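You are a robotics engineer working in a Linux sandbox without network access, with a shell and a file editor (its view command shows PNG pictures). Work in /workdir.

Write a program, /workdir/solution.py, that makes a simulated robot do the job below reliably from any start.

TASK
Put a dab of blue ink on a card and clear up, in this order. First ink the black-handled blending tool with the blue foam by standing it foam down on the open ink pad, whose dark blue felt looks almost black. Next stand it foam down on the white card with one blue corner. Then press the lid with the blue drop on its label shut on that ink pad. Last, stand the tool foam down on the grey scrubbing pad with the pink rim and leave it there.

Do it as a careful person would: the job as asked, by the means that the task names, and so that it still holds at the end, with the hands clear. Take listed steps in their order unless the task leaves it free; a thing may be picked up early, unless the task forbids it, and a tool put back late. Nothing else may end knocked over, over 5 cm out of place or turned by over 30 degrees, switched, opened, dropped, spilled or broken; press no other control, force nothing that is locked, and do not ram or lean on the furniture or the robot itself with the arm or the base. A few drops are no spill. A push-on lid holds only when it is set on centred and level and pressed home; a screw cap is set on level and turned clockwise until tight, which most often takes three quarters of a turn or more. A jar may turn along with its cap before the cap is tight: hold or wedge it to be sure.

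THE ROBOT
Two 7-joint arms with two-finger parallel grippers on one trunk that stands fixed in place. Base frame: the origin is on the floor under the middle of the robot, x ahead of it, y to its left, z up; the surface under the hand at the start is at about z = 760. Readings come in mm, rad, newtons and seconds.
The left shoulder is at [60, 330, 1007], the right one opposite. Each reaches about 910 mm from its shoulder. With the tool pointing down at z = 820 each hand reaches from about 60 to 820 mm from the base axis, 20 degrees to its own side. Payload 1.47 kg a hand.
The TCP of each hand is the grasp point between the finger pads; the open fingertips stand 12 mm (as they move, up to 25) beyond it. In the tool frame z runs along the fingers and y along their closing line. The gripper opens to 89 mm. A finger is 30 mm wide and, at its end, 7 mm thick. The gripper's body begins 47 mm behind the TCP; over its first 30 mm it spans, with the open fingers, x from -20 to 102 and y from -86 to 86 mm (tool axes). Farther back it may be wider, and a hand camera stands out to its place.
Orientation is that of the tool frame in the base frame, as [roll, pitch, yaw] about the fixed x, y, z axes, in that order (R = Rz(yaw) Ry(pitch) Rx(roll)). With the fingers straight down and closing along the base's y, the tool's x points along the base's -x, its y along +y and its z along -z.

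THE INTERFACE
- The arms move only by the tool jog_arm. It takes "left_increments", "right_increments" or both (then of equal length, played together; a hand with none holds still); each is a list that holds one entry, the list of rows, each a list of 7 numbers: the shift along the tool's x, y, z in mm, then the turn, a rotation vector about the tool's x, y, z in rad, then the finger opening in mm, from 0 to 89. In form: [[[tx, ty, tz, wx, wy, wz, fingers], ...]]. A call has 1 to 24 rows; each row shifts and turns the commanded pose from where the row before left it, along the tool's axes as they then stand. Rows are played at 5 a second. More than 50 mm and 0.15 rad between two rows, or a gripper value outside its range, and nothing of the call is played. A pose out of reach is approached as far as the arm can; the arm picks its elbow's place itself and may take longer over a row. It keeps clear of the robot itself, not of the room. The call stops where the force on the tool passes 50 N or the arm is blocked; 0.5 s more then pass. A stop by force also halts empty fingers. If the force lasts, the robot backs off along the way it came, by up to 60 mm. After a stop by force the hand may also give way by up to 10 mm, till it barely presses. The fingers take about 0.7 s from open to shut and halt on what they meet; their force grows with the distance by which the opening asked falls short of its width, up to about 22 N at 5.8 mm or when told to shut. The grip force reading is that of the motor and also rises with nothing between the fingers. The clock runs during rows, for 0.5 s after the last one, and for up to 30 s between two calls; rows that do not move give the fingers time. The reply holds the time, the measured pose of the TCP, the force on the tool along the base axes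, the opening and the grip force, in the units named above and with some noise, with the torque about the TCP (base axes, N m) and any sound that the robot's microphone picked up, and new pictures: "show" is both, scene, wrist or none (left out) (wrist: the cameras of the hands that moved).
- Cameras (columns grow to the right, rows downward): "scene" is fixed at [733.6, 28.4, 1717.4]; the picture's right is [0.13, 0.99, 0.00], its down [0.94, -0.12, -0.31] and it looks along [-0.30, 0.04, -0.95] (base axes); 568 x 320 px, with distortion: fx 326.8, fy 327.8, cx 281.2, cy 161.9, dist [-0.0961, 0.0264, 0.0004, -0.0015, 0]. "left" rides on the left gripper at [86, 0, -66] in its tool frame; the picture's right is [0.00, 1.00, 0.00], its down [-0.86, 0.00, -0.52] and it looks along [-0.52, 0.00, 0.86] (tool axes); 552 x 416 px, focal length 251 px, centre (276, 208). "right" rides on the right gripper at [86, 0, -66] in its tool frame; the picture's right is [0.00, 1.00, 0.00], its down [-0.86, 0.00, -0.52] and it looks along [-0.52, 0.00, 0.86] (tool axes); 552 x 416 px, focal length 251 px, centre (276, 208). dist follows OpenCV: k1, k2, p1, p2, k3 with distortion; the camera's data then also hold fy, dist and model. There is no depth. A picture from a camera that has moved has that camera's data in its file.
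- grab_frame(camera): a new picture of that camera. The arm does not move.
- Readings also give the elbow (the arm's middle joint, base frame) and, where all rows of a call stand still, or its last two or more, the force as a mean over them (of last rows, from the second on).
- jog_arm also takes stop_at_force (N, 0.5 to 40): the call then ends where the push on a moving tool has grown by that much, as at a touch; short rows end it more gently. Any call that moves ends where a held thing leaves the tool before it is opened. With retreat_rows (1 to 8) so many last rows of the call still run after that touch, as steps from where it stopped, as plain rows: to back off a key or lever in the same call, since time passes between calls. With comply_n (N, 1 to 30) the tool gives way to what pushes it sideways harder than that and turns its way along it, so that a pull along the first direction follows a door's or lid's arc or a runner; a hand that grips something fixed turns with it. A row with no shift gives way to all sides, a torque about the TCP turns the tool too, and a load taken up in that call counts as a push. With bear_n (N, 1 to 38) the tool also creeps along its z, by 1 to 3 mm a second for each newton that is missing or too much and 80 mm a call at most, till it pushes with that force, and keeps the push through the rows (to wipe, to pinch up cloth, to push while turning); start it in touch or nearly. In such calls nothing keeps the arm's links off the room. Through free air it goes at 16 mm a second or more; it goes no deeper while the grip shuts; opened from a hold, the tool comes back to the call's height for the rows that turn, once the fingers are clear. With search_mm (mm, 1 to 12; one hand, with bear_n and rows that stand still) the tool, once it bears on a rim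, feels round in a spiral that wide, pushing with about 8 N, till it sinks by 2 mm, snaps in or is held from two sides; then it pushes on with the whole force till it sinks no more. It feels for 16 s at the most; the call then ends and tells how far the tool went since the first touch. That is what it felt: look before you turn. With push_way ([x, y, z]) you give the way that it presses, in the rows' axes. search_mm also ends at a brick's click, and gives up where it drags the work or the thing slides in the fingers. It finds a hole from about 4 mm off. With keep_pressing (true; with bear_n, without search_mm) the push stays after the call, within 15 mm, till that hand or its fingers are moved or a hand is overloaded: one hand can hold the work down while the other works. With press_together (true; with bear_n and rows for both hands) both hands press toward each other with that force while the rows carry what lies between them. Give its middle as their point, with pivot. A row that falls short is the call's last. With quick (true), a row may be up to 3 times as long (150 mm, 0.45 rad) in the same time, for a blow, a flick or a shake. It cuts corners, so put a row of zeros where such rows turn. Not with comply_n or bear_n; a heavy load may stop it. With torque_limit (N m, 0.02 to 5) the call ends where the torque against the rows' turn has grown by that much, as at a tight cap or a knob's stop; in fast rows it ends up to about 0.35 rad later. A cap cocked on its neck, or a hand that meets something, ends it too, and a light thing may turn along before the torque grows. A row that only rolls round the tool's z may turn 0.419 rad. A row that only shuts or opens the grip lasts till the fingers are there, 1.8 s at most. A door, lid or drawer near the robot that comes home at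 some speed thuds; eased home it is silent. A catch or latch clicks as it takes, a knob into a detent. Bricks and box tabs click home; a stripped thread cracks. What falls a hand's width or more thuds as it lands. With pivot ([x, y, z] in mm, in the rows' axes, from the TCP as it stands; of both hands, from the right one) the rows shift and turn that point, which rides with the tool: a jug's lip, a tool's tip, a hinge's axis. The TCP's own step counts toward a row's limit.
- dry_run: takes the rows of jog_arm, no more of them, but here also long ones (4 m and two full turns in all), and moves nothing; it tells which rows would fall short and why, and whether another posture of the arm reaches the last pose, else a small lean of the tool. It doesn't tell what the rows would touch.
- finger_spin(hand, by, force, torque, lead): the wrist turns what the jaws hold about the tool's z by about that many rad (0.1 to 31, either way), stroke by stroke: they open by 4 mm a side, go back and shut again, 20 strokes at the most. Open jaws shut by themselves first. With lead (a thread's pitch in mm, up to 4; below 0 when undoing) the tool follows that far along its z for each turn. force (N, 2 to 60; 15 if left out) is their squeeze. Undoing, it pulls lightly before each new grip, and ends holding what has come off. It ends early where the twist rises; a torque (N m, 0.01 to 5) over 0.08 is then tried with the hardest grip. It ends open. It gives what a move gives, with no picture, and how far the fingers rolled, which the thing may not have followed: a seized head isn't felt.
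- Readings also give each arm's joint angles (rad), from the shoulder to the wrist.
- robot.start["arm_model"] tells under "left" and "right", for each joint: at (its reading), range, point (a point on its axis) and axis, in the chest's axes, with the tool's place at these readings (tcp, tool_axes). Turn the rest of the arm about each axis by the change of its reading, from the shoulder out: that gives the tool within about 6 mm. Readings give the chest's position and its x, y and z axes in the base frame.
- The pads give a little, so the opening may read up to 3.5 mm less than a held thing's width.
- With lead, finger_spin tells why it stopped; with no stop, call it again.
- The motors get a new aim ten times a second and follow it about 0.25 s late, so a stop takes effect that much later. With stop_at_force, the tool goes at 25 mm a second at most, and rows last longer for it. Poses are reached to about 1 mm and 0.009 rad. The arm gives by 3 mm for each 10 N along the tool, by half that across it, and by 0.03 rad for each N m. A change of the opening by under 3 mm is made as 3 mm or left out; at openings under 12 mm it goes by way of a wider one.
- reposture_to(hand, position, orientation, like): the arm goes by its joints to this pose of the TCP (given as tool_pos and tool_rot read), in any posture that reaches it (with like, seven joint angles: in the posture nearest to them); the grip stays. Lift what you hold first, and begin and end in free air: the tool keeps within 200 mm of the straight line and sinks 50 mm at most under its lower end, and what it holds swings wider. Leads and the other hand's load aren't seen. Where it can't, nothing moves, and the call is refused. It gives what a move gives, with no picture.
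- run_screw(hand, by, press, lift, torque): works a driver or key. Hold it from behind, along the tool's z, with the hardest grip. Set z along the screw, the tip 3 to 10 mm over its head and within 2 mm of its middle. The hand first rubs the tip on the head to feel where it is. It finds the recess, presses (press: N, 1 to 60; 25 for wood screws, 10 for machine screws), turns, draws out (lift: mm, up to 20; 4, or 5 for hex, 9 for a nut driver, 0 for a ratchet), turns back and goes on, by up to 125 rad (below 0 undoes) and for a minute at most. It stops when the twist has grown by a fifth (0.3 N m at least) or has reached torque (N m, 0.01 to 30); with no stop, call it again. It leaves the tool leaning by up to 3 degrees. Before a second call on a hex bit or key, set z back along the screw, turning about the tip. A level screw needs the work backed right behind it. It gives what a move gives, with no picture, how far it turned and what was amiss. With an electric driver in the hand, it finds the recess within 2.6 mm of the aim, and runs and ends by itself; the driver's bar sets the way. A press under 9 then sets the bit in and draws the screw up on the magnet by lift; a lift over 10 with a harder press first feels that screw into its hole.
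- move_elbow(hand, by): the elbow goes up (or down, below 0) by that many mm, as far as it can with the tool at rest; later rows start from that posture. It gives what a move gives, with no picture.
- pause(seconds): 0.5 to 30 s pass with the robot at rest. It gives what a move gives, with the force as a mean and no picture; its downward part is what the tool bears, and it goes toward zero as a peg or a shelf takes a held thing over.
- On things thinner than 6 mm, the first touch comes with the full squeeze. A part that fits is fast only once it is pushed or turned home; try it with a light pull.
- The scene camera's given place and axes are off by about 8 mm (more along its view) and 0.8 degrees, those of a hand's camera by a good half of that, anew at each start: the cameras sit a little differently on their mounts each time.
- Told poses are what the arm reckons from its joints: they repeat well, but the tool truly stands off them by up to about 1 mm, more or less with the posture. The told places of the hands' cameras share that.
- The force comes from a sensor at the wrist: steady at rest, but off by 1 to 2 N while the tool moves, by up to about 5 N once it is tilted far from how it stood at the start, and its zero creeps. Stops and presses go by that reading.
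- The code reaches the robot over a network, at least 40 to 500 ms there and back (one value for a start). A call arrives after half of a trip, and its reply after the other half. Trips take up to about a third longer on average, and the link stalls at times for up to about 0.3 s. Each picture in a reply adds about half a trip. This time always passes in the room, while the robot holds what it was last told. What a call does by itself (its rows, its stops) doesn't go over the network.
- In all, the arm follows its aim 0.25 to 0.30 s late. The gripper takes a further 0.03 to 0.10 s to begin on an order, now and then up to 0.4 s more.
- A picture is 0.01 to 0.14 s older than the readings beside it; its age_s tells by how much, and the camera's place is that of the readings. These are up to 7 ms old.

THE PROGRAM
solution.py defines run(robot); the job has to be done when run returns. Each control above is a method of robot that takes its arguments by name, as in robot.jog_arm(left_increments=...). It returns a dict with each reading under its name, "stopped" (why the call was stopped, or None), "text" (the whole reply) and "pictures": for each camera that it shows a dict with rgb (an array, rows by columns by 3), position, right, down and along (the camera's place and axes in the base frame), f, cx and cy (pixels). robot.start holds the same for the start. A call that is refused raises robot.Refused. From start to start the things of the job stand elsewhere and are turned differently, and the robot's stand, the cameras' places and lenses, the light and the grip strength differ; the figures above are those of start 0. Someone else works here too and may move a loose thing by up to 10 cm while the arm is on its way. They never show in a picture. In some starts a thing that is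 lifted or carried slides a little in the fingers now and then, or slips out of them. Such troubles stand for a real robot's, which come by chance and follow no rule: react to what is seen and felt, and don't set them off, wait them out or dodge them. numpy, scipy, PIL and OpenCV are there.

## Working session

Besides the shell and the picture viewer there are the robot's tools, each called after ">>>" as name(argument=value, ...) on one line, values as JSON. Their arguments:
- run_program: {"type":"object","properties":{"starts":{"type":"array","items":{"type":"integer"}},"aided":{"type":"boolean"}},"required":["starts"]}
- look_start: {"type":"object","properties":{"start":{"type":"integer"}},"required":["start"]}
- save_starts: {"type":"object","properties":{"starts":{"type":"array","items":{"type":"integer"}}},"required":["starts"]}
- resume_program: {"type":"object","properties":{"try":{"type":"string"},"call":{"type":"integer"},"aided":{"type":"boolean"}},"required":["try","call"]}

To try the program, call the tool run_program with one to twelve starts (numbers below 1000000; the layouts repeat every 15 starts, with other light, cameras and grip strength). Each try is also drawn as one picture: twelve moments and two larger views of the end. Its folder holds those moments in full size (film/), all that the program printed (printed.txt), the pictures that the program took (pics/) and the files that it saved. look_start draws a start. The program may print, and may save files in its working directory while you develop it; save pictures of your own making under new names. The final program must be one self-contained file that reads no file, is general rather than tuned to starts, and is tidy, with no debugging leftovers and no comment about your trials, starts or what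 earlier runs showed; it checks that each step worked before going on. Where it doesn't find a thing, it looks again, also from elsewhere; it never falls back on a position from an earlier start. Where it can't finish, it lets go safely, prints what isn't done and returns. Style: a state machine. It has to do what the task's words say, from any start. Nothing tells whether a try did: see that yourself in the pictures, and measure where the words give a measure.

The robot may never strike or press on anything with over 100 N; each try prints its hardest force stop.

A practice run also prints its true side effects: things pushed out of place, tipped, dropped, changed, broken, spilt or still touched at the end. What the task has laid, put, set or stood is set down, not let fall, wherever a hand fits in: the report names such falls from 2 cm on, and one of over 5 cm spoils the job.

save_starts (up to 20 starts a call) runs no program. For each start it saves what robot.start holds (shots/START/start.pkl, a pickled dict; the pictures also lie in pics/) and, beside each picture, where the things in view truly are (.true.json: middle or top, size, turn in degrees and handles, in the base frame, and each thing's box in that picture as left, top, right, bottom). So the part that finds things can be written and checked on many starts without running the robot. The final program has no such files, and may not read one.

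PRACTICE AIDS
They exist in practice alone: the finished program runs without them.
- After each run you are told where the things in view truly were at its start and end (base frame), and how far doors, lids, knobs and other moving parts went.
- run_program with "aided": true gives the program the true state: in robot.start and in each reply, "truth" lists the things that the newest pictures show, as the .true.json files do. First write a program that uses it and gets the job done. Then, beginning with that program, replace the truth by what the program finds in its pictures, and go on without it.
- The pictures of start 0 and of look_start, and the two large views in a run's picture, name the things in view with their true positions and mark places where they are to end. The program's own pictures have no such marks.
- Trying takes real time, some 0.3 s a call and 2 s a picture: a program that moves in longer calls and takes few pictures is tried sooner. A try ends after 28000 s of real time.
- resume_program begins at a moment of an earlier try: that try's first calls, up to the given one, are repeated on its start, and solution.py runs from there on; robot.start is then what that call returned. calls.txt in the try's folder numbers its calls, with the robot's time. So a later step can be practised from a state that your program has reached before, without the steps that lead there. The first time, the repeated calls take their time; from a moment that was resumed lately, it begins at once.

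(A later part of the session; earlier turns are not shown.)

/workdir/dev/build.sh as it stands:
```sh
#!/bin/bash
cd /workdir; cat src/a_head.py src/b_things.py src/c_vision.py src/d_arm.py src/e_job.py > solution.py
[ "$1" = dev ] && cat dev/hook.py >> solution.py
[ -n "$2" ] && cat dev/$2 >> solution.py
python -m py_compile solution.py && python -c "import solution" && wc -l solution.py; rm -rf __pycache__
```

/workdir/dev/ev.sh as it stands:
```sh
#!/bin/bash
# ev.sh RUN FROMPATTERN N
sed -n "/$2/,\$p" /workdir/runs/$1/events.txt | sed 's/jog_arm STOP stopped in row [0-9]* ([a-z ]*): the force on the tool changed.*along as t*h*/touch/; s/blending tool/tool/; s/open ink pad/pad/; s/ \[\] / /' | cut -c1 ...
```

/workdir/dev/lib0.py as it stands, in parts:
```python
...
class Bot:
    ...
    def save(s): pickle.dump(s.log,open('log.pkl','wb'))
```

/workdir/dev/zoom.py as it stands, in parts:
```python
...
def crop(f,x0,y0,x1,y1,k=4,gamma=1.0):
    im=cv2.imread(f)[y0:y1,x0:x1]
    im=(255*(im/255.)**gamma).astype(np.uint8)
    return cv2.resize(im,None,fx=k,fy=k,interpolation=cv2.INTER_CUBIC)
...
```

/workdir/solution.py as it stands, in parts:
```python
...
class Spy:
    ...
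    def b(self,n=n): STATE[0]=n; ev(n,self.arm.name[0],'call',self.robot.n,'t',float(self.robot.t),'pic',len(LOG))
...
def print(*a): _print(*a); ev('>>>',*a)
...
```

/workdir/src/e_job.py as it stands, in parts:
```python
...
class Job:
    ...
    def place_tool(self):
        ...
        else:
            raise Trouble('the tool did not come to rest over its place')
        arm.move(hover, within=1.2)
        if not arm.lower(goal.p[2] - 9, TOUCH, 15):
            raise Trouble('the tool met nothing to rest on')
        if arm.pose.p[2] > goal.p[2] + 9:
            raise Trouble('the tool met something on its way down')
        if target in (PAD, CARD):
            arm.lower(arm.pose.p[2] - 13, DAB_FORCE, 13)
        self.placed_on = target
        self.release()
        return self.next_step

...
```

```bash
cd /workdir && python dev/dab.py 032 | cut -c1-34; for s in 2 7 13 505; do grep -E "place_tool.* (3.5|9) grip" runs/032_start$s/moves.txt | head -4 | sed 's/ q \[.*\] t / t /; s/ T \[[^]]*\]//; s/stopped in row/STOP/' | cut -c1-165; done; echo; dev/ev.sh 032_start2 take_lid 12; echo; W=190 dev/ev.sh 032_start505 take_lid 62 | grep -v "two views\|before grasp"
```

```text
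032_start13 white 250 dab 24  | F 
032_start2 white 243 dab 21  | F [
032_start505 white 255 dab 28  | F
032_start7 white 244 dab 30  | F [
53 place_tool r rows 17 3.5 grip 0.0 goal [594.4, 86.3, 838.1] off [0.2, 0.0, 9.4] F [-1.3, 0.1, 0.3] open 17.7 gf 27.8 t 121.0 STOP 11 (right hand): the force on th
54 place_tool r rows 12 9 grip 0.0 goal [594.6, 86.3, 834.5] off [0.1, 0.9, 12.1] F [-0.9, 0.7, 1.6] open 17.7 gf 27.8 t 123.4 STOP 9 (right hand): the force on the 
75 place_tool l rows 20 3.5 grip 0.0 goal [689.5, -25.8, 823.5] off [-0.3, 0.1, 9.1] F [0.2, -0.3, 0.9] open 17.2 gf 27.6 t 158.6 STOP 14 (left hand): the force on t
76 place_tool l rows 12 9 grip 0.0 goal [689.2, -25.7, 819.6] off [0.4, -0.2, 12.7] F [0.4, -0.4, 1.3] open 17.2 gf 28.9 t 161.0 STOP 9 (left hand): the force on the
54 place_tool r rows 17 3.5 grip 0.0 goal [668.7, 26.5, 838.7] off [0.5, 0.6, 9.8] F [0.7, 0.8, 1.0] open 17.6 gf 20.8 t 122.5 STOP 11 (right hand): the force on the
55 place_tool r rows 12 9 grip 0.0 goal [669.2, 27.1, 835.5] off [0.7, 0.3, 12.1] F [0.2, 0.9, 1.9] open 17.6 gf 20.8 t 124.8 STOP 9 (right hand): the force on the t
76 place_tool r rows 20 3.5 grip 0.0 goal [749.7, -85.5, 822.0] off [0.0, 0.3, 10.1] F [0.4, 0.1, 1.0] open 16.8 gf 20.4 t 158.3 STOP 14 (right hand): the force on t
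77 place_tool r rows 12 9 grip 0.0 goal [749.7, -85.2, 819.1] off [1.0, 0.5, 12.8] F [0.7, 0.4, 1.5] open 16.8 gf 21.0 t 160.9 STOP 10 (right hand): the force on the
54 place_tool r rows 17 3.5 grip 0.0 goal [646.5, 152.9, 839.1] off [-0.2, -0.3, 9.1] F [-0.5, -0.2, 1.5] open 17.6 gf 27.9 t 122.4 STOP 12 (right hand): the force o
55 place_tool r rows 12 9 grip 0.0 goal [646.3, 152.6, 835.2] off [1.0, 0.6, 12.0] F [-0.2, -0.3, 2.3] open 17.2 gf 28.1 t 125.1 STOP 10 (right hand): the force on t
76 place_tool l rows 20 3.5 grip 0.0 goal [737.2, 28.2, 824.0] off [0.3, -0.5, 7.9] F [0.4, -0.1, 1.0] open 17.2 gf 28.1 t 158.5 STOP 16 (left hand): the force on th
77 place_tool l rows 12 9 grip 0.0 goal [737.5, 27.7, 818.9] off [0.3, -0.7, 12.8] F [0.4, 0.0, 1.0] open 17.2 gf 27.4 t 161.1 STOP 10 (left hand): the force on the 
54 place_tool r rows 17 3.5 grip 0.0 goal [738.1, 36.3, 839.1] off [0.2, 0.4, 9.1] F [0.9, 0.8, 2.6] open 17.2 gf 27.3 t 146.2 STOP 12 (right hand): the force on the
55 place_tool r rows 12 9 grip 0.0 goal [738.3, 36.7, 835.2] off [0.7, 0.3, 12.1] F [0.6, 0.4, 3.3] open 17.2 gf 27.7 t 149.3 STOP 11 (right hand): the force on the 
76 place_tool r rows 20 3.5 grip 0.0 goal [736.0, -85.1, 822.5] off [0.6, 0.3, 11.3] F [0.5, 0.3, 2.2] open 16.8 gf 27.8 t 192.2 STOP 13 (right hand): the force on t
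77 place_tool r rows 12 9 grip 0.0 goal [736.6, -84.8, 820.8] off [0.8, 0.2, 12.7] F [0.4, 0.3, 2.7] open 17.2 gf 28.2 t 195.1 STOP 10 (right hand): the force on the

take_lid l call 88 t 176.8 pic 26
   before grasp lid [784.0, 149.4, 760.0] tilt 0.0 err [-0.0, -1.6, 0.0] -0.3 truetilt 0
   gripped left 68.9 yaw,lean [-64.3, 24.0] off [0.6, 0.4, 0.4]
seat_lid l call 95 t 190.2 pic 27
>>> seat_lid: the lid sits badly in the fingers
recover l call 97 t 196.1 pic 27
   call 99 touch [540.3, -15.2, 796.6] F [0.0, 0.4, 0.5] T [-40.0, 40.0, -20.0] open 66.0
   release at [536.5, -20.4, 772.7] tilt 0.1 yaw,lean [48.1, 24.1] F [0.0, 0.4, 0.5] rel pad [-127.08, -45.75, 12.7]
inspect_lid l call 101 t 203.1 pic 27
   two views tool [688.8, -28.3, 761.5] tilt 0.7 err [-0.2, -0.3, 0.5] 1.5 truetilt 1
   traced lid [536.8, -22.9, 760.0] tilt 0.0 err [-1.2, -0.9, 0.0] 0.1 truetilt 0
take_lid l call 111 t 216.5 pic 31

take_lid r call 89 t 214.8 pic 26
   gripped left 68.8 yaw,lean [-64.2, 42.0] off [-0.3, -0.1, 0.6]
seat_lid l call 97 t 236.7 pic 27
   call 99 jog_arm STOP stopped in row 4 (left hand): the held thing left the tool; the commanded pose is now the measured one [722.9, 115.3, 818.7] F [-0.2, -0.3, 0.2] T [60.0, 0.0, 10.0] o
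>>> seat_lid: the lid slipped out of the fingers
recover l call 100 t 241.8 pic 27
   release at [724.1, 114.7, 793.5] tilt 0.1 yaw,lean [-58.8, 42.2] F [-0.4, -0.3, 0.0] rel pad [59.85, -13.64, 33.5]
inspect_lid l call 102 t 245.5 pic 27
   traced lid [792.0, 112.2, 760.0] tilt 0.0 err [-1.0, 0.2, 0.0] -0.1 truetilt 0
take_lid l call 112 t 262.8 pic 31
   call 116 touch [794.2, 110.6, 785.7] F [-0.3, -0.1, 0.5] T [60.0, -20.0, 20.0] open 81.5
   gripped left 62.5 yaw,lean [-57.0, 33.0] off [2.1, 0.6, 11.0]
seat_lid l call 118 t 277.4 pic 32
>>> seat_lid: the lid sits badly in the fingers
recover l call 118 t 277.4 pic 32
   call 122 touch [576.9, -2.0, 795.1] F [0.0, 0.0, 0.4] T [20.0, 10.0, 0.0] open 62.5
   release at [573.4, -0.5, 759.9] tilt 0.4 yaw,lean [-56.6, 33.9] F [0.0, 0.0, 0.4] rel pad [45.29, 171.19, -0.12]
inspect_lid l call 124 t 292.3 pic 32
   traced lid [575.4, -0.2, 760.0] tilt 0.0 err [-0.6, 0.8, 0.0] 0.5 truetilt 0
take_lid l call 134 t 308.8 pic 36
   gripped left 68.8 yaw,lean [-56.5, 24.0] off [0.7, 0.6, 0.4]
seat_lid l call 139 t 320.8 pic 37
   call 141 jog_arm STOP stopped in row 8 (left hand): the held thing left the tool; the commanded pose is now the measured one [707.1, 108.9, 816.7] F [0.0, -0.1, 0.3] T [50.0, 0.0, 10.0] o
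>>> seat_lid: the lid slipped out of the fingers
recover l call 142 t 326.9 pic 37
   release at [702.9, 113.3, 792.9] tilt 0.2 yaw,lean [-57.0, 24.1] F [-0.3, -0.4, 0.5] rel pad [70.21, -0.26, 32.89]
inspect_lid l call 144 t 330.3 pic 37
   traced lid [709.4, 117.2, 770.4] tilt 10.5 err [-0.6, -0.8, 1.4] 0.3 truetilt 10
take_lid l call 151 t 342.0 pic 40
   gripped left 68.8 yaw,lean [-58.7, 33.8] off [0.1, -0.3, 0.1]
seat_lid l call 157 t 355.8 pic 41
   in hand lid [702.9, 112.2, 793.0] tilt 1.2 err [-0.1, 0.2, 0.0] 0.0 truetilt 1
      slid [2.1, 0.6, 0.5] [-1.0, 0.1, -0.1]
   follow pad [741.5, 54.4, 760.0] tilt 0.0 err [-0.5, 0.4, 0.0] -0.2 truetilt 0
   traced pad [741.6, 54.1, 760.4] tilt 0.0 err [-0.4, 0.1, 0.4] -0.3 truetilt 0
   in hand lid [739.6, 53.1, 798.3] tilt 7.3 err [-0.4, 1.1, 0.3] 0.1 truetilt 8
      slid [0.0, -0.0, -0.0] [-0.0, 0.0, -0.0]
   release at [743.2, 60.7, 767.2] tilt 0.3 yaw,lean [-56.6, 23.4] F [0.0, -0.4, 0.7] rel pad [4.35, -4.91, 7.17]
inspect_lid l call 167 t 374.0 pic 43
   traced lid [742.0, 62.0, 767.4] tilt 1.1 err [-1.0, 1.0, 1.4] -0.4 truetilt 0
press_lid l call 169 t 377.0 pic 44
   call 186 jog_arm STOP None heard: snap [751.6, 58.0, 806.0] F [-2.4, 1.4, 23.4] T [190.0, 260.0, 0.0] open 0.0
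   pressed True snap True
>>> The lid snapped home.
inspect_lid l call 188 t 410.2 pic 45
   traced lid [742.2, 62.3, 766.3] tilt 1.0 err [-0.8, 1.3, 1.3] -0.4 truetilt 0
>>> Done: press the lid shut on the ink pad
inspect_tool l call 191 t 414.5 pic 46
take_tool l call 198 t 426.8 pic 49
   gripped left 17.2 yaw,lean [-30.0, 36.0] off [-0.2, -0.9, 0.1]
place_tool l call 203 t 438.4 pic 50
   in hand tool [595.4, -197.8, 794.9] tilt 1.6 err [-0.6, 1.1, 2.9] 0.2 truetilt 1
      slid [2.9, -0.4, -0.7] [1.1, 1.1, 0.8]
```

```bash
cd /workdir && sed -i 's/arm.lower(arm.pose.p\[2\] - 13, DAB_FORCE, 13)/arm.lower(arm.pose.p[2] - 16, DAB_FORCE, 16)/' src/e_job.py && grep -n "DAB_FORCE" src/e_job.py && dev/build.sh && grep -c "hook\|pickle" solution.py; md5sum solution.py
```

```text
11:DAB_FORCE = 9                # a light push takes up the ink and leaves a clear dab
143:            arm.lower(arm.pose.p[2] - 16, DAB_FORCE, 16)
1368 solution.py
6
a89dea48d5e286d2bc15ede8ad4ee7ff  solution.py
```

>>> run_program(starts=[1005,2011,3002,4008,5014,6005,7012,8003,9009,10001])

```text
start 1005: the program ran to its end; ended at 347 s after 156 calls; force stops 0; side effects: none; picture: runs/033_start1005/film.png
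truly, at the start (base frame, mm): blending tool for blue ink middle [703.0, -56.0, 773.0], turned -84.0 degrees; blue ink pad middle [615.0, 142.0, 768.0], turned 81.0 degrees; white card with a blue corner middle [689.0, 26.0, 761.0], its own corners [[620.0, 81.0, 760.0], [619.0, -27.0, 760.0], [759.0, -28.0, 760.0], [759.0, 80.0, 760.0]], 100% lying open; stamp scrubbing pad middle [413.0, -134.0, 767.0], turned 8.0 degrees; blue foam pad middle [742.0, -51.0, 779.0], turned -84.0 degrees; ink roller middle [667.0, -420.0, 767.0], turned -90.0 degrees
truly, at the end (base frame, mm): blending tool for blue ink middle [411.0, -134.0, 816.0], turned -163.0 degrees; white card with a blue corner middle [689.0, 26.0, 761.0], its own corners [[620.0, 81.0, 760.0], [619.0, -27.0, 760.0], [759.0, -28.0, 760.0], [759.0, 80.0, 760.0]], 100% lying open; stamp scrubbing pad middle [413.0, -134.0, 767.0], turned 8.0 degrees; embosser lever middle [667.0, -740.0, 875.0], turned to -0.0 degrees (shut 0.0, open 33.0); cream card middle [670.0, 515.0, 761.0], its own corners [[602.0, 571.0, 760.0], [598.0, 463.0, 760.0], [738.0, 458.0, 760.0], [742.0, 566.0, 760.0]], 100% lying open; stamping platform lid middle [678.0, 730.0, 773.0], turned to -0.5 degrees (shut 0.0, open 171.0); craft heat tool middle [696.0, -535.0, 785.0], turned -90.0 degrees; ink roller middle [667.0, -420.0, 767.0], turned -90.0 degrees; stamping platform middle [681.0, 730.0, 769.0], turned -90.0 degrees; seal embosser middle [687.0, -740.0, 803.0], turned -90.0 degrees; embosser die middle [710.0, -740.0, 783.0], slid to -0.0 (shut 0.0, open 8.0); heat tool switch middle [755.0, -536.0, 815.0], turned to -12.0 degrees (shut -12.0, open 12.0); rubber roller middle [734.0, -420.0, 776.0], turned to 1.8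 degrees (shut 0.0, open 360.0)
truly, parts that move: embosser lever turns from 0 (shut) to 33 (open) degrees: -0 at the start, -0 to -0 on the way, -0 at the end; embosser die slides from 0 (shut) to 8 (open) mm: -0 at the start, -0 to -0 on the way, -0 at the end; heat tool switch turns from -12 (shut) to 12 (open) degrees: -12 at the start, -12 to -12 on the way, -12 at the end; rubber roller turns from 0 (shut) to 360 (open) degrees: 1.8 at the start, 1.8 to 1.8 on the way, 1.8 at the end; stamping platform lid turns from 0 (shut) to 171 (open) degrees: -0.5 at the start, -0.5 to -0.5 on the way, -0.5 at the end
Done: stand the tool on the ink pad
Done: stand the tool on the card
The lid snapped home.
Done: press the lid shut on the ink pad
Done: leave the tool on the scrubbing pad
All done.

start 2011: the program ran to its end; ended at 281 s after 154 calls; force stops 0; side effects: none; picture: runs/033_start2011/film.png
truly, at the start (base frame, mm): blending tool for blue ink middle [653.0, -56.0, 773.0], turned -84.0 degrees; blue ink pad middle [645.0, 158.0, 768.0], turned -59.0 degrees; white card with a blue corner middle [639.0, 26.0, 761.0], its own corners [[570.0, 81.0, 760.0], [569.0, -27.0, 760.0], [709.0, -28.0, 760.0], [709.0, 80.0, 760.0]], 100% lying open; stamp scrubbing pad middle [630.0, -244.0, 767.0], turned 73.0 degrees; ink roller middle [617.0, -420.0, 767.0], turned -90.0 degrees; blue ink pad lid middle [734.0, 201.0, 767.0], turned -64.0 degrees; blue foam pad middle [692.0, -51.0, 779.0], turned -84.0 degrees; rubber roller middle [684.0, -420.0, 776.0], turned to 1.8 degrees (shut 0.0, open 360.0)
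truly, at the end (base frame, mm): blending tool for blue ink middle [630.0, -244.0, 816.0], turned -170.0 degrees; blue ink pad middle [645.0, 161.0, 768.0], turned -59.0 degrees; white card with a blue corner middle [639.0, 26.0, 761.0], its own corners [[570.0, 81.0, 760.0], [569.0, -27.0, 760.0], [709.0, -28.0, 760.0], [709.0, 80.0, 760.0]], 100% lying open; stamp scrubbing pad middle [630.0, -244.0, 767.0], turned 73.0 degrees; cream card middle [620.0, 515.0, 761.0], its own corners [[552.0, 571.0, 760.0], [548.0, 463.0, 760.0], [688.0, 458.0, 760.0], [692.0, 566.0, 760.0]], 100% lying open; craft heat tool middle [646.0, -535.0, 785.0], turned -90.0 degrees; stamping platform lid middle [628.0, 730.0, 773.0], turned to -0.5 degrees (shut 0.0, open 171.0); stamping platform middle [631.0, 730.0, 769.0], turned -90.0 degrees; ink roller middle [617.0, -420.0, 767.0], turned -90.0 degrees; heat tool switch middle [705.0, -536.0, 815.0], turned to -12.0 degrees (shut -12.0, open 12.0); seal embosser middle [637.0, -740.0, 803.0], turned -90.0 degrees; rubber roller middle [684.0, -420.0, 776.0], turned to 1.8 degrees (shut 0.0, open 360.0)
truly, parts that move: rubber roller turns from 0 (shut) to 360 (open) degrees: 1.8 at the start, 1.8 to 1.8 on the way, 1.8 at the end; heat tool switch turns from -12 (shut) to 12 (open) degrees: -12 at the start, -12 to -12 on the way, -12 at the end; stamping platform lid turns from 0 (shut) to 171 (open) degrees: -0.5 at the start, -0.5 to -0.5 on the way, -0.5 at the end
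Done: stand the tool on the ink pad
Done: stand the tool on the card
The lid snapped home.
Done: press the lid shut on the ink pad
Done: leave the tool on the scrubbing pad
All done.

start 3002: the program ran to its end; ended at 285 s after 156 calls; force stops 0; side effects: none; picture: runs/033_start3002/film.png
truly, at the start (base frame, mm): blending tool for blue ink middle [703.0, -106.0, 773.0], turned -84.0 degrees; blue ink pad middle [587.0, 107.0, 768.0], turned 49.0 degrees; white card with a blue corner middle [689.0, -24.0, 761.0], its own corners [[620.0, 31.0, 760.0], [619.0, -77.0, 760.0], [759.0, -78.0, 760.0], [759.0, 30.0, 760.0]], 100% lying open; stamp scrubbing pad middle [447.0, -162.0, 767.0], turned 32.0 degrees; blue foam pad middle [742.0, -101.0, 779.0], turned -84.0 degrees; ink roller middle [667.0, -470.0, 767.0], turned -90.0 degrees; rubber roller middle [734.0, -470.0, 776.0], turned to 1.8 degrees (shut 0.0, open 360.0); black ink pad lid middle [904.0, -165.0, 772.0], turned -106.0 degrees; blue ink pad lid middle [784.0, 151.0, 767.0], turned -64.0 degrees; black ink pad middle [904.0, -165.0, 768.0], turned -106.0 degrees
truly, at the end (base frame, mm): blending tool for blue ink middle [446.0, -159.0, 816.0], turned -146.0 degrees; white card with a blue corner middle [689.0, -24.0, 761.0], its own corners [[619.0, 31.0, 760.0], [619.0, -77.0, 760.0], [759.0, -78.0, 760.0], [759.0, 30.0, 760.0]], 100% lying open; stamp scrubbing pad middle [447.0, -162.0, 767.0], turned 32.0 degrees; embosser lever middle [667.0, -790.0, 875.0], turned to -0.0 degrees (shut 0.0, open 33.0); stamping platform lid middle [678.0, 680.0, 773.0], turned to -0.5 degrees (shut 0.0, open 171.0); ink roller middle [667.0, -470.0, 767.0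], turned -90.0 degrees; stamping platform middle [681.0, 680.0, 769.0], turned -90.0 degrees; craft heat tool middle [696.0, -585.0, 785.0], turned -90.0 degrees; cream card middle [670.0, 465.0, 761.0], its own corners [[602.0, 521.0, 760.0], [598.0, 413.0, 760.0], [738.0, 408.0, 760.0], [742.0, 516.0, 760.0]], 100% lying open; heat tool switch middle [755.0, -586.0, 815.0], turned to -12.0 degrees (shut -12.0, open 12.0); seal embosser middle [687.0, -790.0, 803.0], turned -90.0 degrees; embosser die middle [710.0, -790.0, 783.0], slid to -0.0 (shut 0.0, open 8.0); rubber roller middle [734.0, -470.0, 776.0], turned to 1.8 degrees (shut 0.0, open 360.0)
truly, parts that move: rubber roller turns from 0 (shut) to 360 (open) degrees: 1.8 at the start, 1.8 to 1.8 on the way, 1.8 at the end; embosser lever turns from 0 (shut) to 33 (open) degrees: -0 at the start, -0 to -0 on the way, -0 at the end; heat tool switch turns from -12 (shut) to 12 (open) degrees: -12 at the start, -12 to -12 on the way, -12 at the end; embosser die slides from 0 (shut) to 8 (open) mm: -0 at the start, -0 to -0 on the way, -0 at the end; stamping platform lid turns from 0 (shut) to 171 (open) degrees: -0.5 at the start, -0.5 to -0.5 on the way, -0.5 at the end
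Done: stand the tool on the ink pad
Done: stand the tool on the card
The lid snapped home.
Done: press the lid shut on the ink pad
Done: leave the tool on the scrubbing pad
All done.

start 4008: the program ran to its end; ended at 281 s after 155 calls; force stops 0; side effects: none; picture: runs/033_start4008/film.png
truly, at the start (base frame, mm): blending tool for blue ink middle [703.0, -106.0, 773.0], turned -84.0 degrees; blue ink pad middle [645.0, 119.0, 768.0], turned -163.0 degrees; white card with a blue corner middle [689.0, -24.0, 761.0], its own corners [[620.0, 31.0, 760.0], [619.0, -77.0, 760.0], [759.0, -78.0, 760.0], [759.0, 30.0, 760.0]], 100% lying open; stamp scrubbing pad middle [570.0, -329.0, 767.0], turned 46.0 degrees
truly, at the end (base frame, mm): blending tool for blue ink middle [571.0, -332.0, 816.0], turned -163.0 degrees; white card with a blue corner middle [689.0, -24.0, 761.0], its own corners [[620.0, 31.0, 760.0], [619.0, -77.0, 760.0], [759.0, -78.0, 760.0], [759.0, 30.0, 760.0]], 100% lying open; stamp scrubbing pad middle [570.0, -329.0, 767.0], turned 46.0 degrees; stamping platform lid middle [678.0, 680.0, 773.0], turned to -0.5 degrees (shut 0.0, open 171.0); ink roller middle [667.0, -470.0, 767.0], turned -90.0 degrees; stamping platform middle [681.0, 680.0, 769.0], turned -90.0 degrees; craft heat tool middle [696.0, -585.0, 785.0], turned -90.0 degrees; cream card middle [670.0, 465.0, 761.0], its own corners [[602.0, 521.0, 760.0], [598.0, 413.0, 760.0], [738.0, 408.0, 760.0], [742.0, 516.0, 760.0]], 100% lying open; blue foam pad middle [571.0, -332.0, 777.0], turned -163.0 degrees; seal embosser middle [687.0, -790.0, 803.0], turned -90.0 degrees; rubber roller middle [734.0, -470.0, 776.0], turned to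 1.8 degrees (shut 0.0, open 360.0)
truly, parts that move: heat tool switch turns from -12 (shut) to 12 (open) degrees: -12 at the start, -12 to -12 on the way, -12 at the end; embosser die slides from 0 (shut) to 8 (open) mm: -0 at the start, -0 to -0 on the way, -0 at the end; rubber roller turns from 0 (shut) to 360 (open) degrees: 1.8 at the start, 1.8 to 1.8 on the way, 1.8 at the end; stamping platform lid turns from 0 (shut) to 171 (open) degrees: -0.5 at the start, -0.5 to -0.5 on the way, -0.5 at the end
Done: stand the tool on the ink pad
Done: stand the tool on the card
The lid snapped home.
Done: press the lid shut on the ink pad
Done: leave the tool on the scrubbing pad
All done.

start 5014: the program ran to its end; ended at 317 s after 175 calls; force stops 0; side effects: none; picture: runs/033_start5014/film.png
truly, at the start (base frame, mm): blending tool for blue ink middle [753.0, -156.0, 773.0], turned -84.0 degrees; blue ink pad middle [690.0, 43.0, 768.0], turned -124.0 degrees; white card with a blue corner middle [739.0, -74.0, 761.0], its own corners [[670.0, -19.0, 760.0], [669.0, -127.0, 760.0], [809.0, -128.0, 760.0], [809.0, -20.0, 760.0]], 100% lying open; stamp scrubbing pad middle [655.0, -255.0, 767.0], turned -171.0 degrees; blue foam pad middle [791.0, -151.0, 779.0], turned -84.0 degrees; ink roller middle [717.0, -520.0, 767.0], turned -90.0 degrees
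truly, at the end (base frame, mm): blending tool for blue ink middle [654.0, -253.0, 816.0], turned -170.0 degrees; blue ink pad middle [685.0, 39.0, 768.0], turned -124.0 degrees; white card with a blue corner middle [739.0, -74.0, 761.0], its own corners [[669.0, -19.0, 760.0], [669.0, -127.0, 760.0], [809.0, -128.0, 760.0], [809.0, -20.0, 760.0]], 100% lying open; stamp scrubbing pad middle [655.0, -255.0, 767.0], turned -171.0 degrees; ink roller middle [717.0, -520.0, 767.0], turned -90.0 degrees; stamping platform lid middle [728.0, 630.0, 773.0], turned to -0.5 degrees (shut 0.0, open 171.0); stamping platform middle [731.0, 630.0, 769.0], turned -90.0 degrees; craft heat tool middle [746.0, -635.0, 785.0], turned -90.0 degrees; cream card middle [720.0, 415.0, 761.0], its own corners [[652.0, 471.0, 760.0], [648.0, 363.0, 760.0], [788.0, 358.0, 760.0], [792.0, 466.0, 760.0]], 100% lying open; heat tool switch middle [805.0, -636.0, 815.0], turned to -12.0 degrees (shut -12.0, open 12.0); rubber roller middle [784.0, -520.0, 776.0], turned to 1.8 degrees (shut 0.0, open 360.0)
truly, parts that move: heat tool switch turns from -12 (shut) to 12 (open) degrees: -12 at the start, -12 to -12 on the way, -12 at the end; rubber roller turns from 0 (shut) to 360 (open) degrees: 1.8 at the start, 1.8 to 1.8 on the way, 1.8 at the end; stamping platform lid turns from 0 (shut) to 171 (open) degrees: -0.5 at the start, -0.5 to -0.5 on the way, -0.5 at the end; tool stand turntable turns from 0 (shut) to 360 (open) degrees: -0 at the start, -0 to -0 on the way, -0 at the end
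Done: stand the tool on the ink pad
Done: stand the tool on the card
seat_lid: the lid slipped out of the fingers
The lid snapped home.
Done: press the lid shut on the ink pad
Done: leave the tool on the scrubbing pad
All done.

start 6005: the program ran to its end; ended at 306 s after 153 calls; force stops 0; side effects: none; picture: runs/033_start6005/film.png
truly, at the start (base frame, mm): blending tool for blue ink middle [703.0, -106.0, 773.0], turned -84.0 degrees; blue ink pad middle [588.0, 119.0, 768.0], turned -48.0 degrees; white card with a blue corner middle [689.0, -24.0, 761.0], its own corners [[620.0, 31.0, 760.0], [619.0, -77.0, 760.0], [759.0, -78.0, 760.0], [759.0, 30.0, 760.0]], 100% lying open; stamp scrubbing pad middle [477.0, -239.0, 767.0], turned 93.0 degrees; blue foam pad middle [742.0, -101.0, 779.0], turned -84.0 degrees; ink roller middle [667.0, -470.0, 767.0], turned -90.0 degrees
truly, at the end (base frame, mm): blending tool for blue ink middle [477.0, -237.0, 816.0], turned -146.0 degrees; white card with a blue corner middle [689.0, -23.0, 761.0], its own corners [[619.0, 31.0, 760.0], [619.0, -77.0, 760.0], [759.0, -78.0, 760.0], [759.0, 30.0, 760.0]], 100% lying open; stamp scrubbing pad middle [477.0, -239.0, 767.0], turned 93.0 degrees; ink roller middle [667.0, -470.0, 767.0], turned -90.0 degrees; stamping platform lid middle [678.0, 680.0, 773.0], turned to -0.5 degrees (shut 0.0, open 171.0); stamping platform middle [681.0, 680.0, 769.0], turned -90.0 degrees; cream card middle [670.0, 465.0, 761.0], its own corners [[602.0, 521.0, 760.0], [598.0, 413.0, 760.0], [738.0, 408.0, 760.0], [742.0, 516.0, 760.0]], 100% lying open; blue foam pad middle [477.0, -237.0, 777.0], turned -146.0 degrees
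truly, parts that move: heat tool switch turns from -12 (shut) to 12 (open) degrees: -12 at the start, -12 to -12 on the way, -12 at the end; rubber roller turns from 0 (shut) to 360 (open) degrees: 1.8 at the start, 1.8 to 1.8 on the way, 1.8 at the end; stamping platform lid turns from 0 (shut) to 171 (open) degrees: -0.5 at the start, -0.5 to -0.5 on the way, -0.5 at the end; tool stand turntable turns from 0 (shut) to 360 (open) degrees: -0 at the start, -0 to -0 on the way, -0 at the end
Done: stand the tool on the ink pad
Done: stand the tool on the card
The lid snapped home.
Done: press the lid shut on the ink pad
Done: leave the tool on the scrubbing pad
All done.

start 7012: the program ran to its end; ended at 296 s after 162 calls; force stops 0; side effects: none; picture: runs/033_start7012/film.png
truly, at the start (base frame, mm): blending tool for blue ink middle [753.0, -156.0, 773.0], turned -84.0 degrees; blue ink pad middle [665.0, 48.0, 768.0], turned -7.0 degrees; white card with a blue corner middle [739.0, -74.0, 761.0], its own corners [[670.0, -19.0, 760.0], [669.0, -127.0, 760.0], [809.0, -128.0, 760.0], [809.0, -20.0, 760.0]], 100% lying open; stamp scrubbing pad middle [577.0, -208.0, 767.0], turned -161.0 degrees; blue ink pad lid middle [834.0, 101.0, 767.0], turned -64.0 degrees; cream card middle [720.0, 415.0, 761.0], its own corners [[652.0, 471.0, 760.0], [648.0, 363.0, 760.0], [788.0, 358.0, 760.0], [792.0, 466.0, 760.0]], 100% lying open
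truly, at the end (base frame, mm): blending tool for blue ink middle [578.0, -207.0, 816.0], turned -162.0 degrees; white card with a blue corner middle [739.0, -74.0, 761.0], its own corners [[670.0, -19.0, 760.0], [669.0, -127.0, 760.0], [809.0, -128.0, 760.0], [809.0, -20.0, 760.0]], 100% lying open; stamp scrubbing pad middle [577.0, -208.0, 767.0], turned -161.0 degrees; ink roller middle [717.0, -520.0, 767.0], turned -90.0 degrees; stamping platform lid middle [728.0, 630.0, 773.0], turned to -0.5 degrees (shut 0.0, open 171.0); stamping platform middle [731.0, 630.0, 769.0], turned -90.0 degrees; craft heat tool middle [746.0, -635.0, 785.0], turned -90.0 degrees; cream card middle [720.0, 415.0, 761.0], its own corners [[652.0, 471.0, 760.0], [648.0, 363.0, 760.0], [788.0, 358.0, 760.0], [792.0, 466.0, 760.0]], 100% lying open; rubber roller middle [784.0, -520.0, 776.0], turned to 1.8 degrees (shut 0.0, open 360.0)
truly, parts that move: heat tool switch turns from -12 (shut) to 12 (open) degrees: -12 at the start, -12 to -12 on the way, -12 at the end; rubber roller turns from 0 (shut) to 360 (open) degrees: 1.8 at the start, 1.8 to 1.8 on the way, 1.8 at the end; stamping platform lid turns from 0 (shut) to 171 (open) degrees: -0.5 at the start, -0.5 to -0.5 on the way, -0.5 at the end
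Done: stand the tool on the ink pad
Done: stand the tool on the card
The lid snapped home.
Done: press the lid shut on the ink pad
Done: leave the tool on the scrubbing pad
All done.

start 8003: the program ran to its end; ended at 501 s after 222 calls; force stops 0; side effects: none; picture: runs/033_start8003/film.png
truly, at the start (base frame, mm): blending tool for blue ink middle [753.0, -106.0, 773.0], turned -84.0 degrees; blue ink pad middle [698.0, 98.0, 768.0], turned 51.0 degrees; white card with a blue corner middle [739.0, -24.0, 761.0], its own corners [[670.0, 31.0, 760.0], [669.0, -77.0, 760.0], [809.0, -78.0, 760.0], [809.0, 30.0, 760.0]], 100% lying open; stamp scrubbing pad middle [517.0, -241.0, 767.0], turned 21.0 degrees; blue foam pad middle [792.0, -101.0, 779.0], turned -84.0 degrees
truly, at the end (base frame, mm): blending tool for blue ink middle [516.0, -242.0, 816.0], turned -177.0 degrees; blue ink pad middle [692.0, 95.0, 768.0], turned 51.0 degrees; white card with a blue corner middle [739.0, -24.0, 761.0], its own corners [[670.0, 31.0, 760.0], [669.0, -77.0, 760.0], [809.0, -78.0, 760.0], [809.0, 30.0, 760.0]], 100% lying open; stamp scrubbing pad middle [517.0, -241.0, 767.0], turned 21.0 degrees; stamping platform lid middle [728.0, 680.0, 773.0], turned to -0.5 degrees (shut 0.0, open 171.0); stamping platform middle [731.0, 680.0, 769.0], turned -90.0 degrees; cream card middle [720.0, 465.0, 761.0], its own corners [[652.0, 521.0, 760.0], [648.0, 413.0, 760.0], [788.0, 408.0, 760.0], [792.0, 516.0, 760.0]], 100% lying open; blue foam pad middle [516.0, -242.0, 777.0], turned -177.0 degrees
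truly, parts that move: heat tool switch turns from -12 (shut) to 12 (open) degrees: -12 at the start, -12 to -12 on the way, -12 at the end; stamping platform lid turns from 0 (shut) to 171 (open) degrees: -0.5 at the start, -0.5 to -0.5 on the way, -0.5 at the end; rubber roller turns from 0 (shut) to 360 (open) degrees: 1.8 at the start, 1.8 to 1.8 on the way, 1.8 at the end; tool stand turntable turns from 0 (shut) to 360 (open) degrees: -0 at the start, -0 to -0 on the way, -0 at the end
Done: stand the tool on the ink pad
inspect_tool: the card is nowhere to be seen
inspect_tool: the card is nowhere to be seen
Done: stand the tool on the card
The lid snapped home.
Done: press the lid shut on the ink pad
Done: leave the tool on the scrubbing pad
All done.

start 9009: the program ran to its end; ended at 302 s after 164 calls; force stops 0; side effects: none; picture: runs/033_start9009/film.png
truly, at the start (base frame, mm): blending tool for blue ink middle [653.0, -156.0, 773.0], turned -84.0 degrees; blue ink pad middle [578.0, 59.0, 768.0], turned -98.0 degrees; white card with a blue corner middle [639.0, -74.0, 761.0], its own corners [[570.0, -19.0, 760.0], [569.0, -127.0, 760.0], [709.0, -128.0, 760.0], [709.0, -20.0, 760.0]], 100% lying open; stamp scrubbing pad middle [424.0, -340.0, 767.0], turned 88.0 degrees; blue ink pad lid middle [734.0, 101.0, 767.0], turned -64.0 degrees; cream card middle [620.0, 415.0, 761.0], its own corners [[552.0, 471.0, 760.0], [548.0, 363.0, 760.0], [688.0, 358.0, 760.0], [692.0, 466.0, 760.0]], 100% lying open; blue foam pad middle [691.0, -151.0, 779.0], turned -84.0 degrees
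truly, at the end (base frame, mm): blending tool for blue ink middle [428.0, -339.0, 816.0], turned -135.0 degrees; white card with a blue corner middle [639.0, -73.0, 761.0], its own corners [[569.0, -19.0, 760.0], [569.0, -127.0, 760.0], [709.0, -128.0, 760.0], [709.0, -20.0, 760.0]], 100% lying open; stamp scrubbing pad middle [424.0, -340.0, 767.0], turned 88.0 degrees; ink roller middle [617.0, -520.0, 767.0], turned -90.0 degrees; stamping platform lid middle [628.0, 630.0, 773.0], turned to -0.5 degrees (shut 0.0, open 171.0); stamping platform middle [631.0, 630.0, 769.0], turned -90.0 degrees; craft heat tool middle [646.0, -635.0, 785.0], turned -90.0 degrees; blue foam pad middle [428.0, -339.0, 777.0], turned -135.0 degrees; heat tool switch middle [705.0, -636.0, 815.0], turned to -12.0 degrees (shut -12.0, open 12.0); rubber roller middle [684.0, -520.0, 776.0], turned to 1.8 degrees (shut 0.0, open 360.0); cream card middle [620.0, 415.0, 761.0], its own corners [[552.0, 471.0, 760.0], [548.0, 363.0, 760.0], [688.0, 358.0, 760.0], [692.0, 466.0, 760.0]], 100% lying open; seal embosser middle [637.0, -840.0, 803.0], turned -90.0 degrees
truly, parts that move: heat tool switch turns from -12 (shut) to 12 (open) degrees: -12 at the start, -12 to -12 on the way, -12 at the end; rubber roller turns from 0 (shut) to 360 (open) degrees: 1.8 at the start, 1.8 to 1.8 on the way, 1.8 at the end; stamping platform lid turns from 0 (shut) to 171 (open) degrees: -0.5 at the start, -0.5 to -0.5 on the way, -0.5 at the end
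Done: stand the tool on the ink pad
Done: stand the tool on the card
The lid snapped home.
Done: press the lid shut on the ink pad
Done: leave the tool on the scrubbing pad
All done.

start 10001: the program ran to its end; ended at 370 s after 192 calls; force stops 0; side effects: none; picture: runs/033_start10001/film.png
truly, at the start (base frame, mm): blending tool for blue ink middle [703.0, -106.0, 773.0], turned -84.0 degrees; blue ink pad middle [634.0, 89.0, 768.0], turned 81.0 degrees; white card with a blue corner middle [689.0, -24.0, 761.0], its own corners [[620.0, 31.0, 760.0], [619.0, -77.0, 760.0], [759.0, -78.0, 760.0], [759.0, 30.0, 760.0]], 100% lying open; stamp scrubbing pad middle [532.0, -141.0, 767.0], turned 14.0 degrees; ink roller middle [667.0, -470.0, 767.0], turned -90.0 degrees; rubber roller middle [734.0, -470.0, 776.0], turned to 1.8 degrees (shut 0.0, open 360.0); blue foam pad middle [742.0, -101.0, 779.0], turned -84.0 degrees; craft heat tool middle [696.0, -585.0, 785.0], turned -90.0 degrees; heat tool switch middle [755.0, -586.0, 815.0], turned to -12.0 degrees (shut -12.0, open 12.0); rubber stamp middle [905.0, -300.0, 772.0], turned -76.0 degrees; star stamp middle [905.0, -390.0, 772.0], turned -117.0 degrees; cream card middle [670.0, 465.0, 761.0], its own corners [[602.0, 521.0, 760.0], [598.0, 413.0, 760.0], [738.0, 408.0, 760.0], [742.0, 516.0, 760.0]], 100% lying open; black ink pad lid middle [904.0, -165.0, 772.0], turned -106.0 degrees
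truly, at the end (base frame, mm): blending tool for blue ink middle [529.0, -143.0, 816.0], turned -160.0 degrees; blue ink pad middle [630.0, 92.0, 768.0], turned 81.0 degrees; white card with a blue corner middle [689.0, -24.0, 761.0], its own corners [[619.0, 30.0, 760.0], [619.0, -78.0, 760.0], [759.0, -78.0, 760.0], [759.0, 30.0, 760.0]], 100% lying open; stamp scrubbing pad middle [532.0, -141.0, 767.0], turned 14.0 degrees; embosser lever middle [667.0, -790.0, 875.0], turned to -0.0 degrees (shut 0.0, open 33.0); stamping platform lid middle [678.0, 680.0, 773.0], turned to -0.5 degrees (shut 0.0, open 171.0); ink roller middle [667.0, -470.0, 767.0], turned -90.0 degrees; stamping platform middle [681.0, 680.0, 769.0], turned -90.0 degrees; craft heat tool middle [696.0, -585.0, 785.0], turned -90.0 degrees; cream card middle [670.0, 465.0, 761.0], its own corners [[602.0, 521.0, 760.0], [598.0, 413.0, 760.0], [738.0, 408.0, 760.0], [742.0, 516.0, 760.0]], 100% lying open; heat tool switch middle [755.0, -586.0, 815.0], turned to -12.0 degrees (shut -12.0, open 12.0); seal embosser middle [687.0, -790.0, 803.0], turned -90.0 degrees; rubber roller middle [734.0, -470.0, 776.0], turned to 1.8 degrees (shut 0.0, open 360.0); embosser die middle [710.0, -790.0, 783.0], slid to -0.0 (shut 0.0, open 8.0)
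truly, parts that move: rubber roller turns from 0 (shut) to 360 (open) degrees: 1.8 at the start, 1.8 to 1.8 on the way, 1.8 at the end; heat tool switch turns from -12 (shut) to 12 (open) degrees: -12 at the start, -12 to -12 on the way, -12 at the end; stamping platform lid turns from 0 (shut) to 171 (open) degrees: -0.5 at the start, -0.5 to -0.5 on the way, -0.5 at the end; embosser lever turns from 0 (shut) to 33 (open) degrees: -0 at the start, -0 to -0 on the way, -0 at the end; embosser die slides from 0 (shut) to 8 (open) mm: -0 at the start, -0 to -0 on the way, -0 at the end
Done: stand the tool on the ink pad
Done: stand the tool on the card
seat_lid: the lid slipped out of the fingers
seat_lid: the lid slipped out of the fingers
The lid snapped home.
Done: press the lid shut on the ink pad
Done: leave the tool on the scrubbing pad
All done.
```

```bash
cd /workdir && cp solution.py dev/solution_v1_10of10.py && python - <<'EOF'
import glob,os
from PIL import Image,ImageDraw
ds=sorted(glob.glob('/workdir/runs/033*'))
s=Image.new('RGB',(1300,440))
for i,d in enumerate(ds):
    s.paste(Image.open(sorted(glob.glob(d+'/film/*'))[-1]).convert('RGB').crop((190,100,450,320)),(260*(i%5),220*(i//5)))
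    ImageDraw.Draw(s).text((260*(i%5)+3,220*(i//5)+3),d.split('start')[-1],fill='yellow')
s.save('/workdir/dev/a.png')
pics=sorted(glob.glob('/workdir/runs/033_start8003/pics/*.png'))[3:]
print([os.path.basename(p)[:5] for p in pics])
s=Image.new('RGB',(1104,416))
for i,k in enumerate((19,20,21,22,29,30,39,40)):
    s.paste(Image.open(pics[k]).convert('RGB').resize((276,208)),(276*(i%4),208*(i//4))); ImageDraw.Draw(s).text((276*(i%4)+3,208*(i//4)+3),os.path.basename(pics[k]),fill='yellow')
s.save('/workdir/dev/b.png')
EOF
python dev/dab.py 033
```

```text
['005_l', '009_l', '013_l', '016_l', '019_l', '022_l', '029_r', '033_r', '037_r', '040_r', '043_r', '046_r', '052_r', '054_r', '058_r', '061_r', '071_r', '082_r', '085_r', '088_r', '092_r', '094_r', '098_r', '100_r', '104_r', '106_r', '108_r', '113_r', '115_r', '119_r', '121_r', '123_r', '127_r', '129_r', '133_r', '135_r', '137_r', '142_r', '144_r', '148_r', '151_r', '156_l', '158_l', '161_l', '164_l', '167_l', '170_l', '176_l', '184_l', '186_l', '189_l', '193_l', '195_l', '202_l', '204_l', '212_l', '216_l', '231_l', '233_l', '235_l', '238_l', '240_l', '247_l', '257_r', '261_r']
033_start10001 white 241 dab 88 
033_start1005 white 245 dab 34 
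033_start2011 white 253 dab 9 
033_start3002 white 250 dab 11 
033_start4008 white 252 dab 29 
033_start5014 white 246 dab 49 
033_start6005 white 255 dab 30 
033_start7012 white 249 dab 12 
033_start8003 white 255 dab 31 
033_start9009 white 255 dab 13 
```

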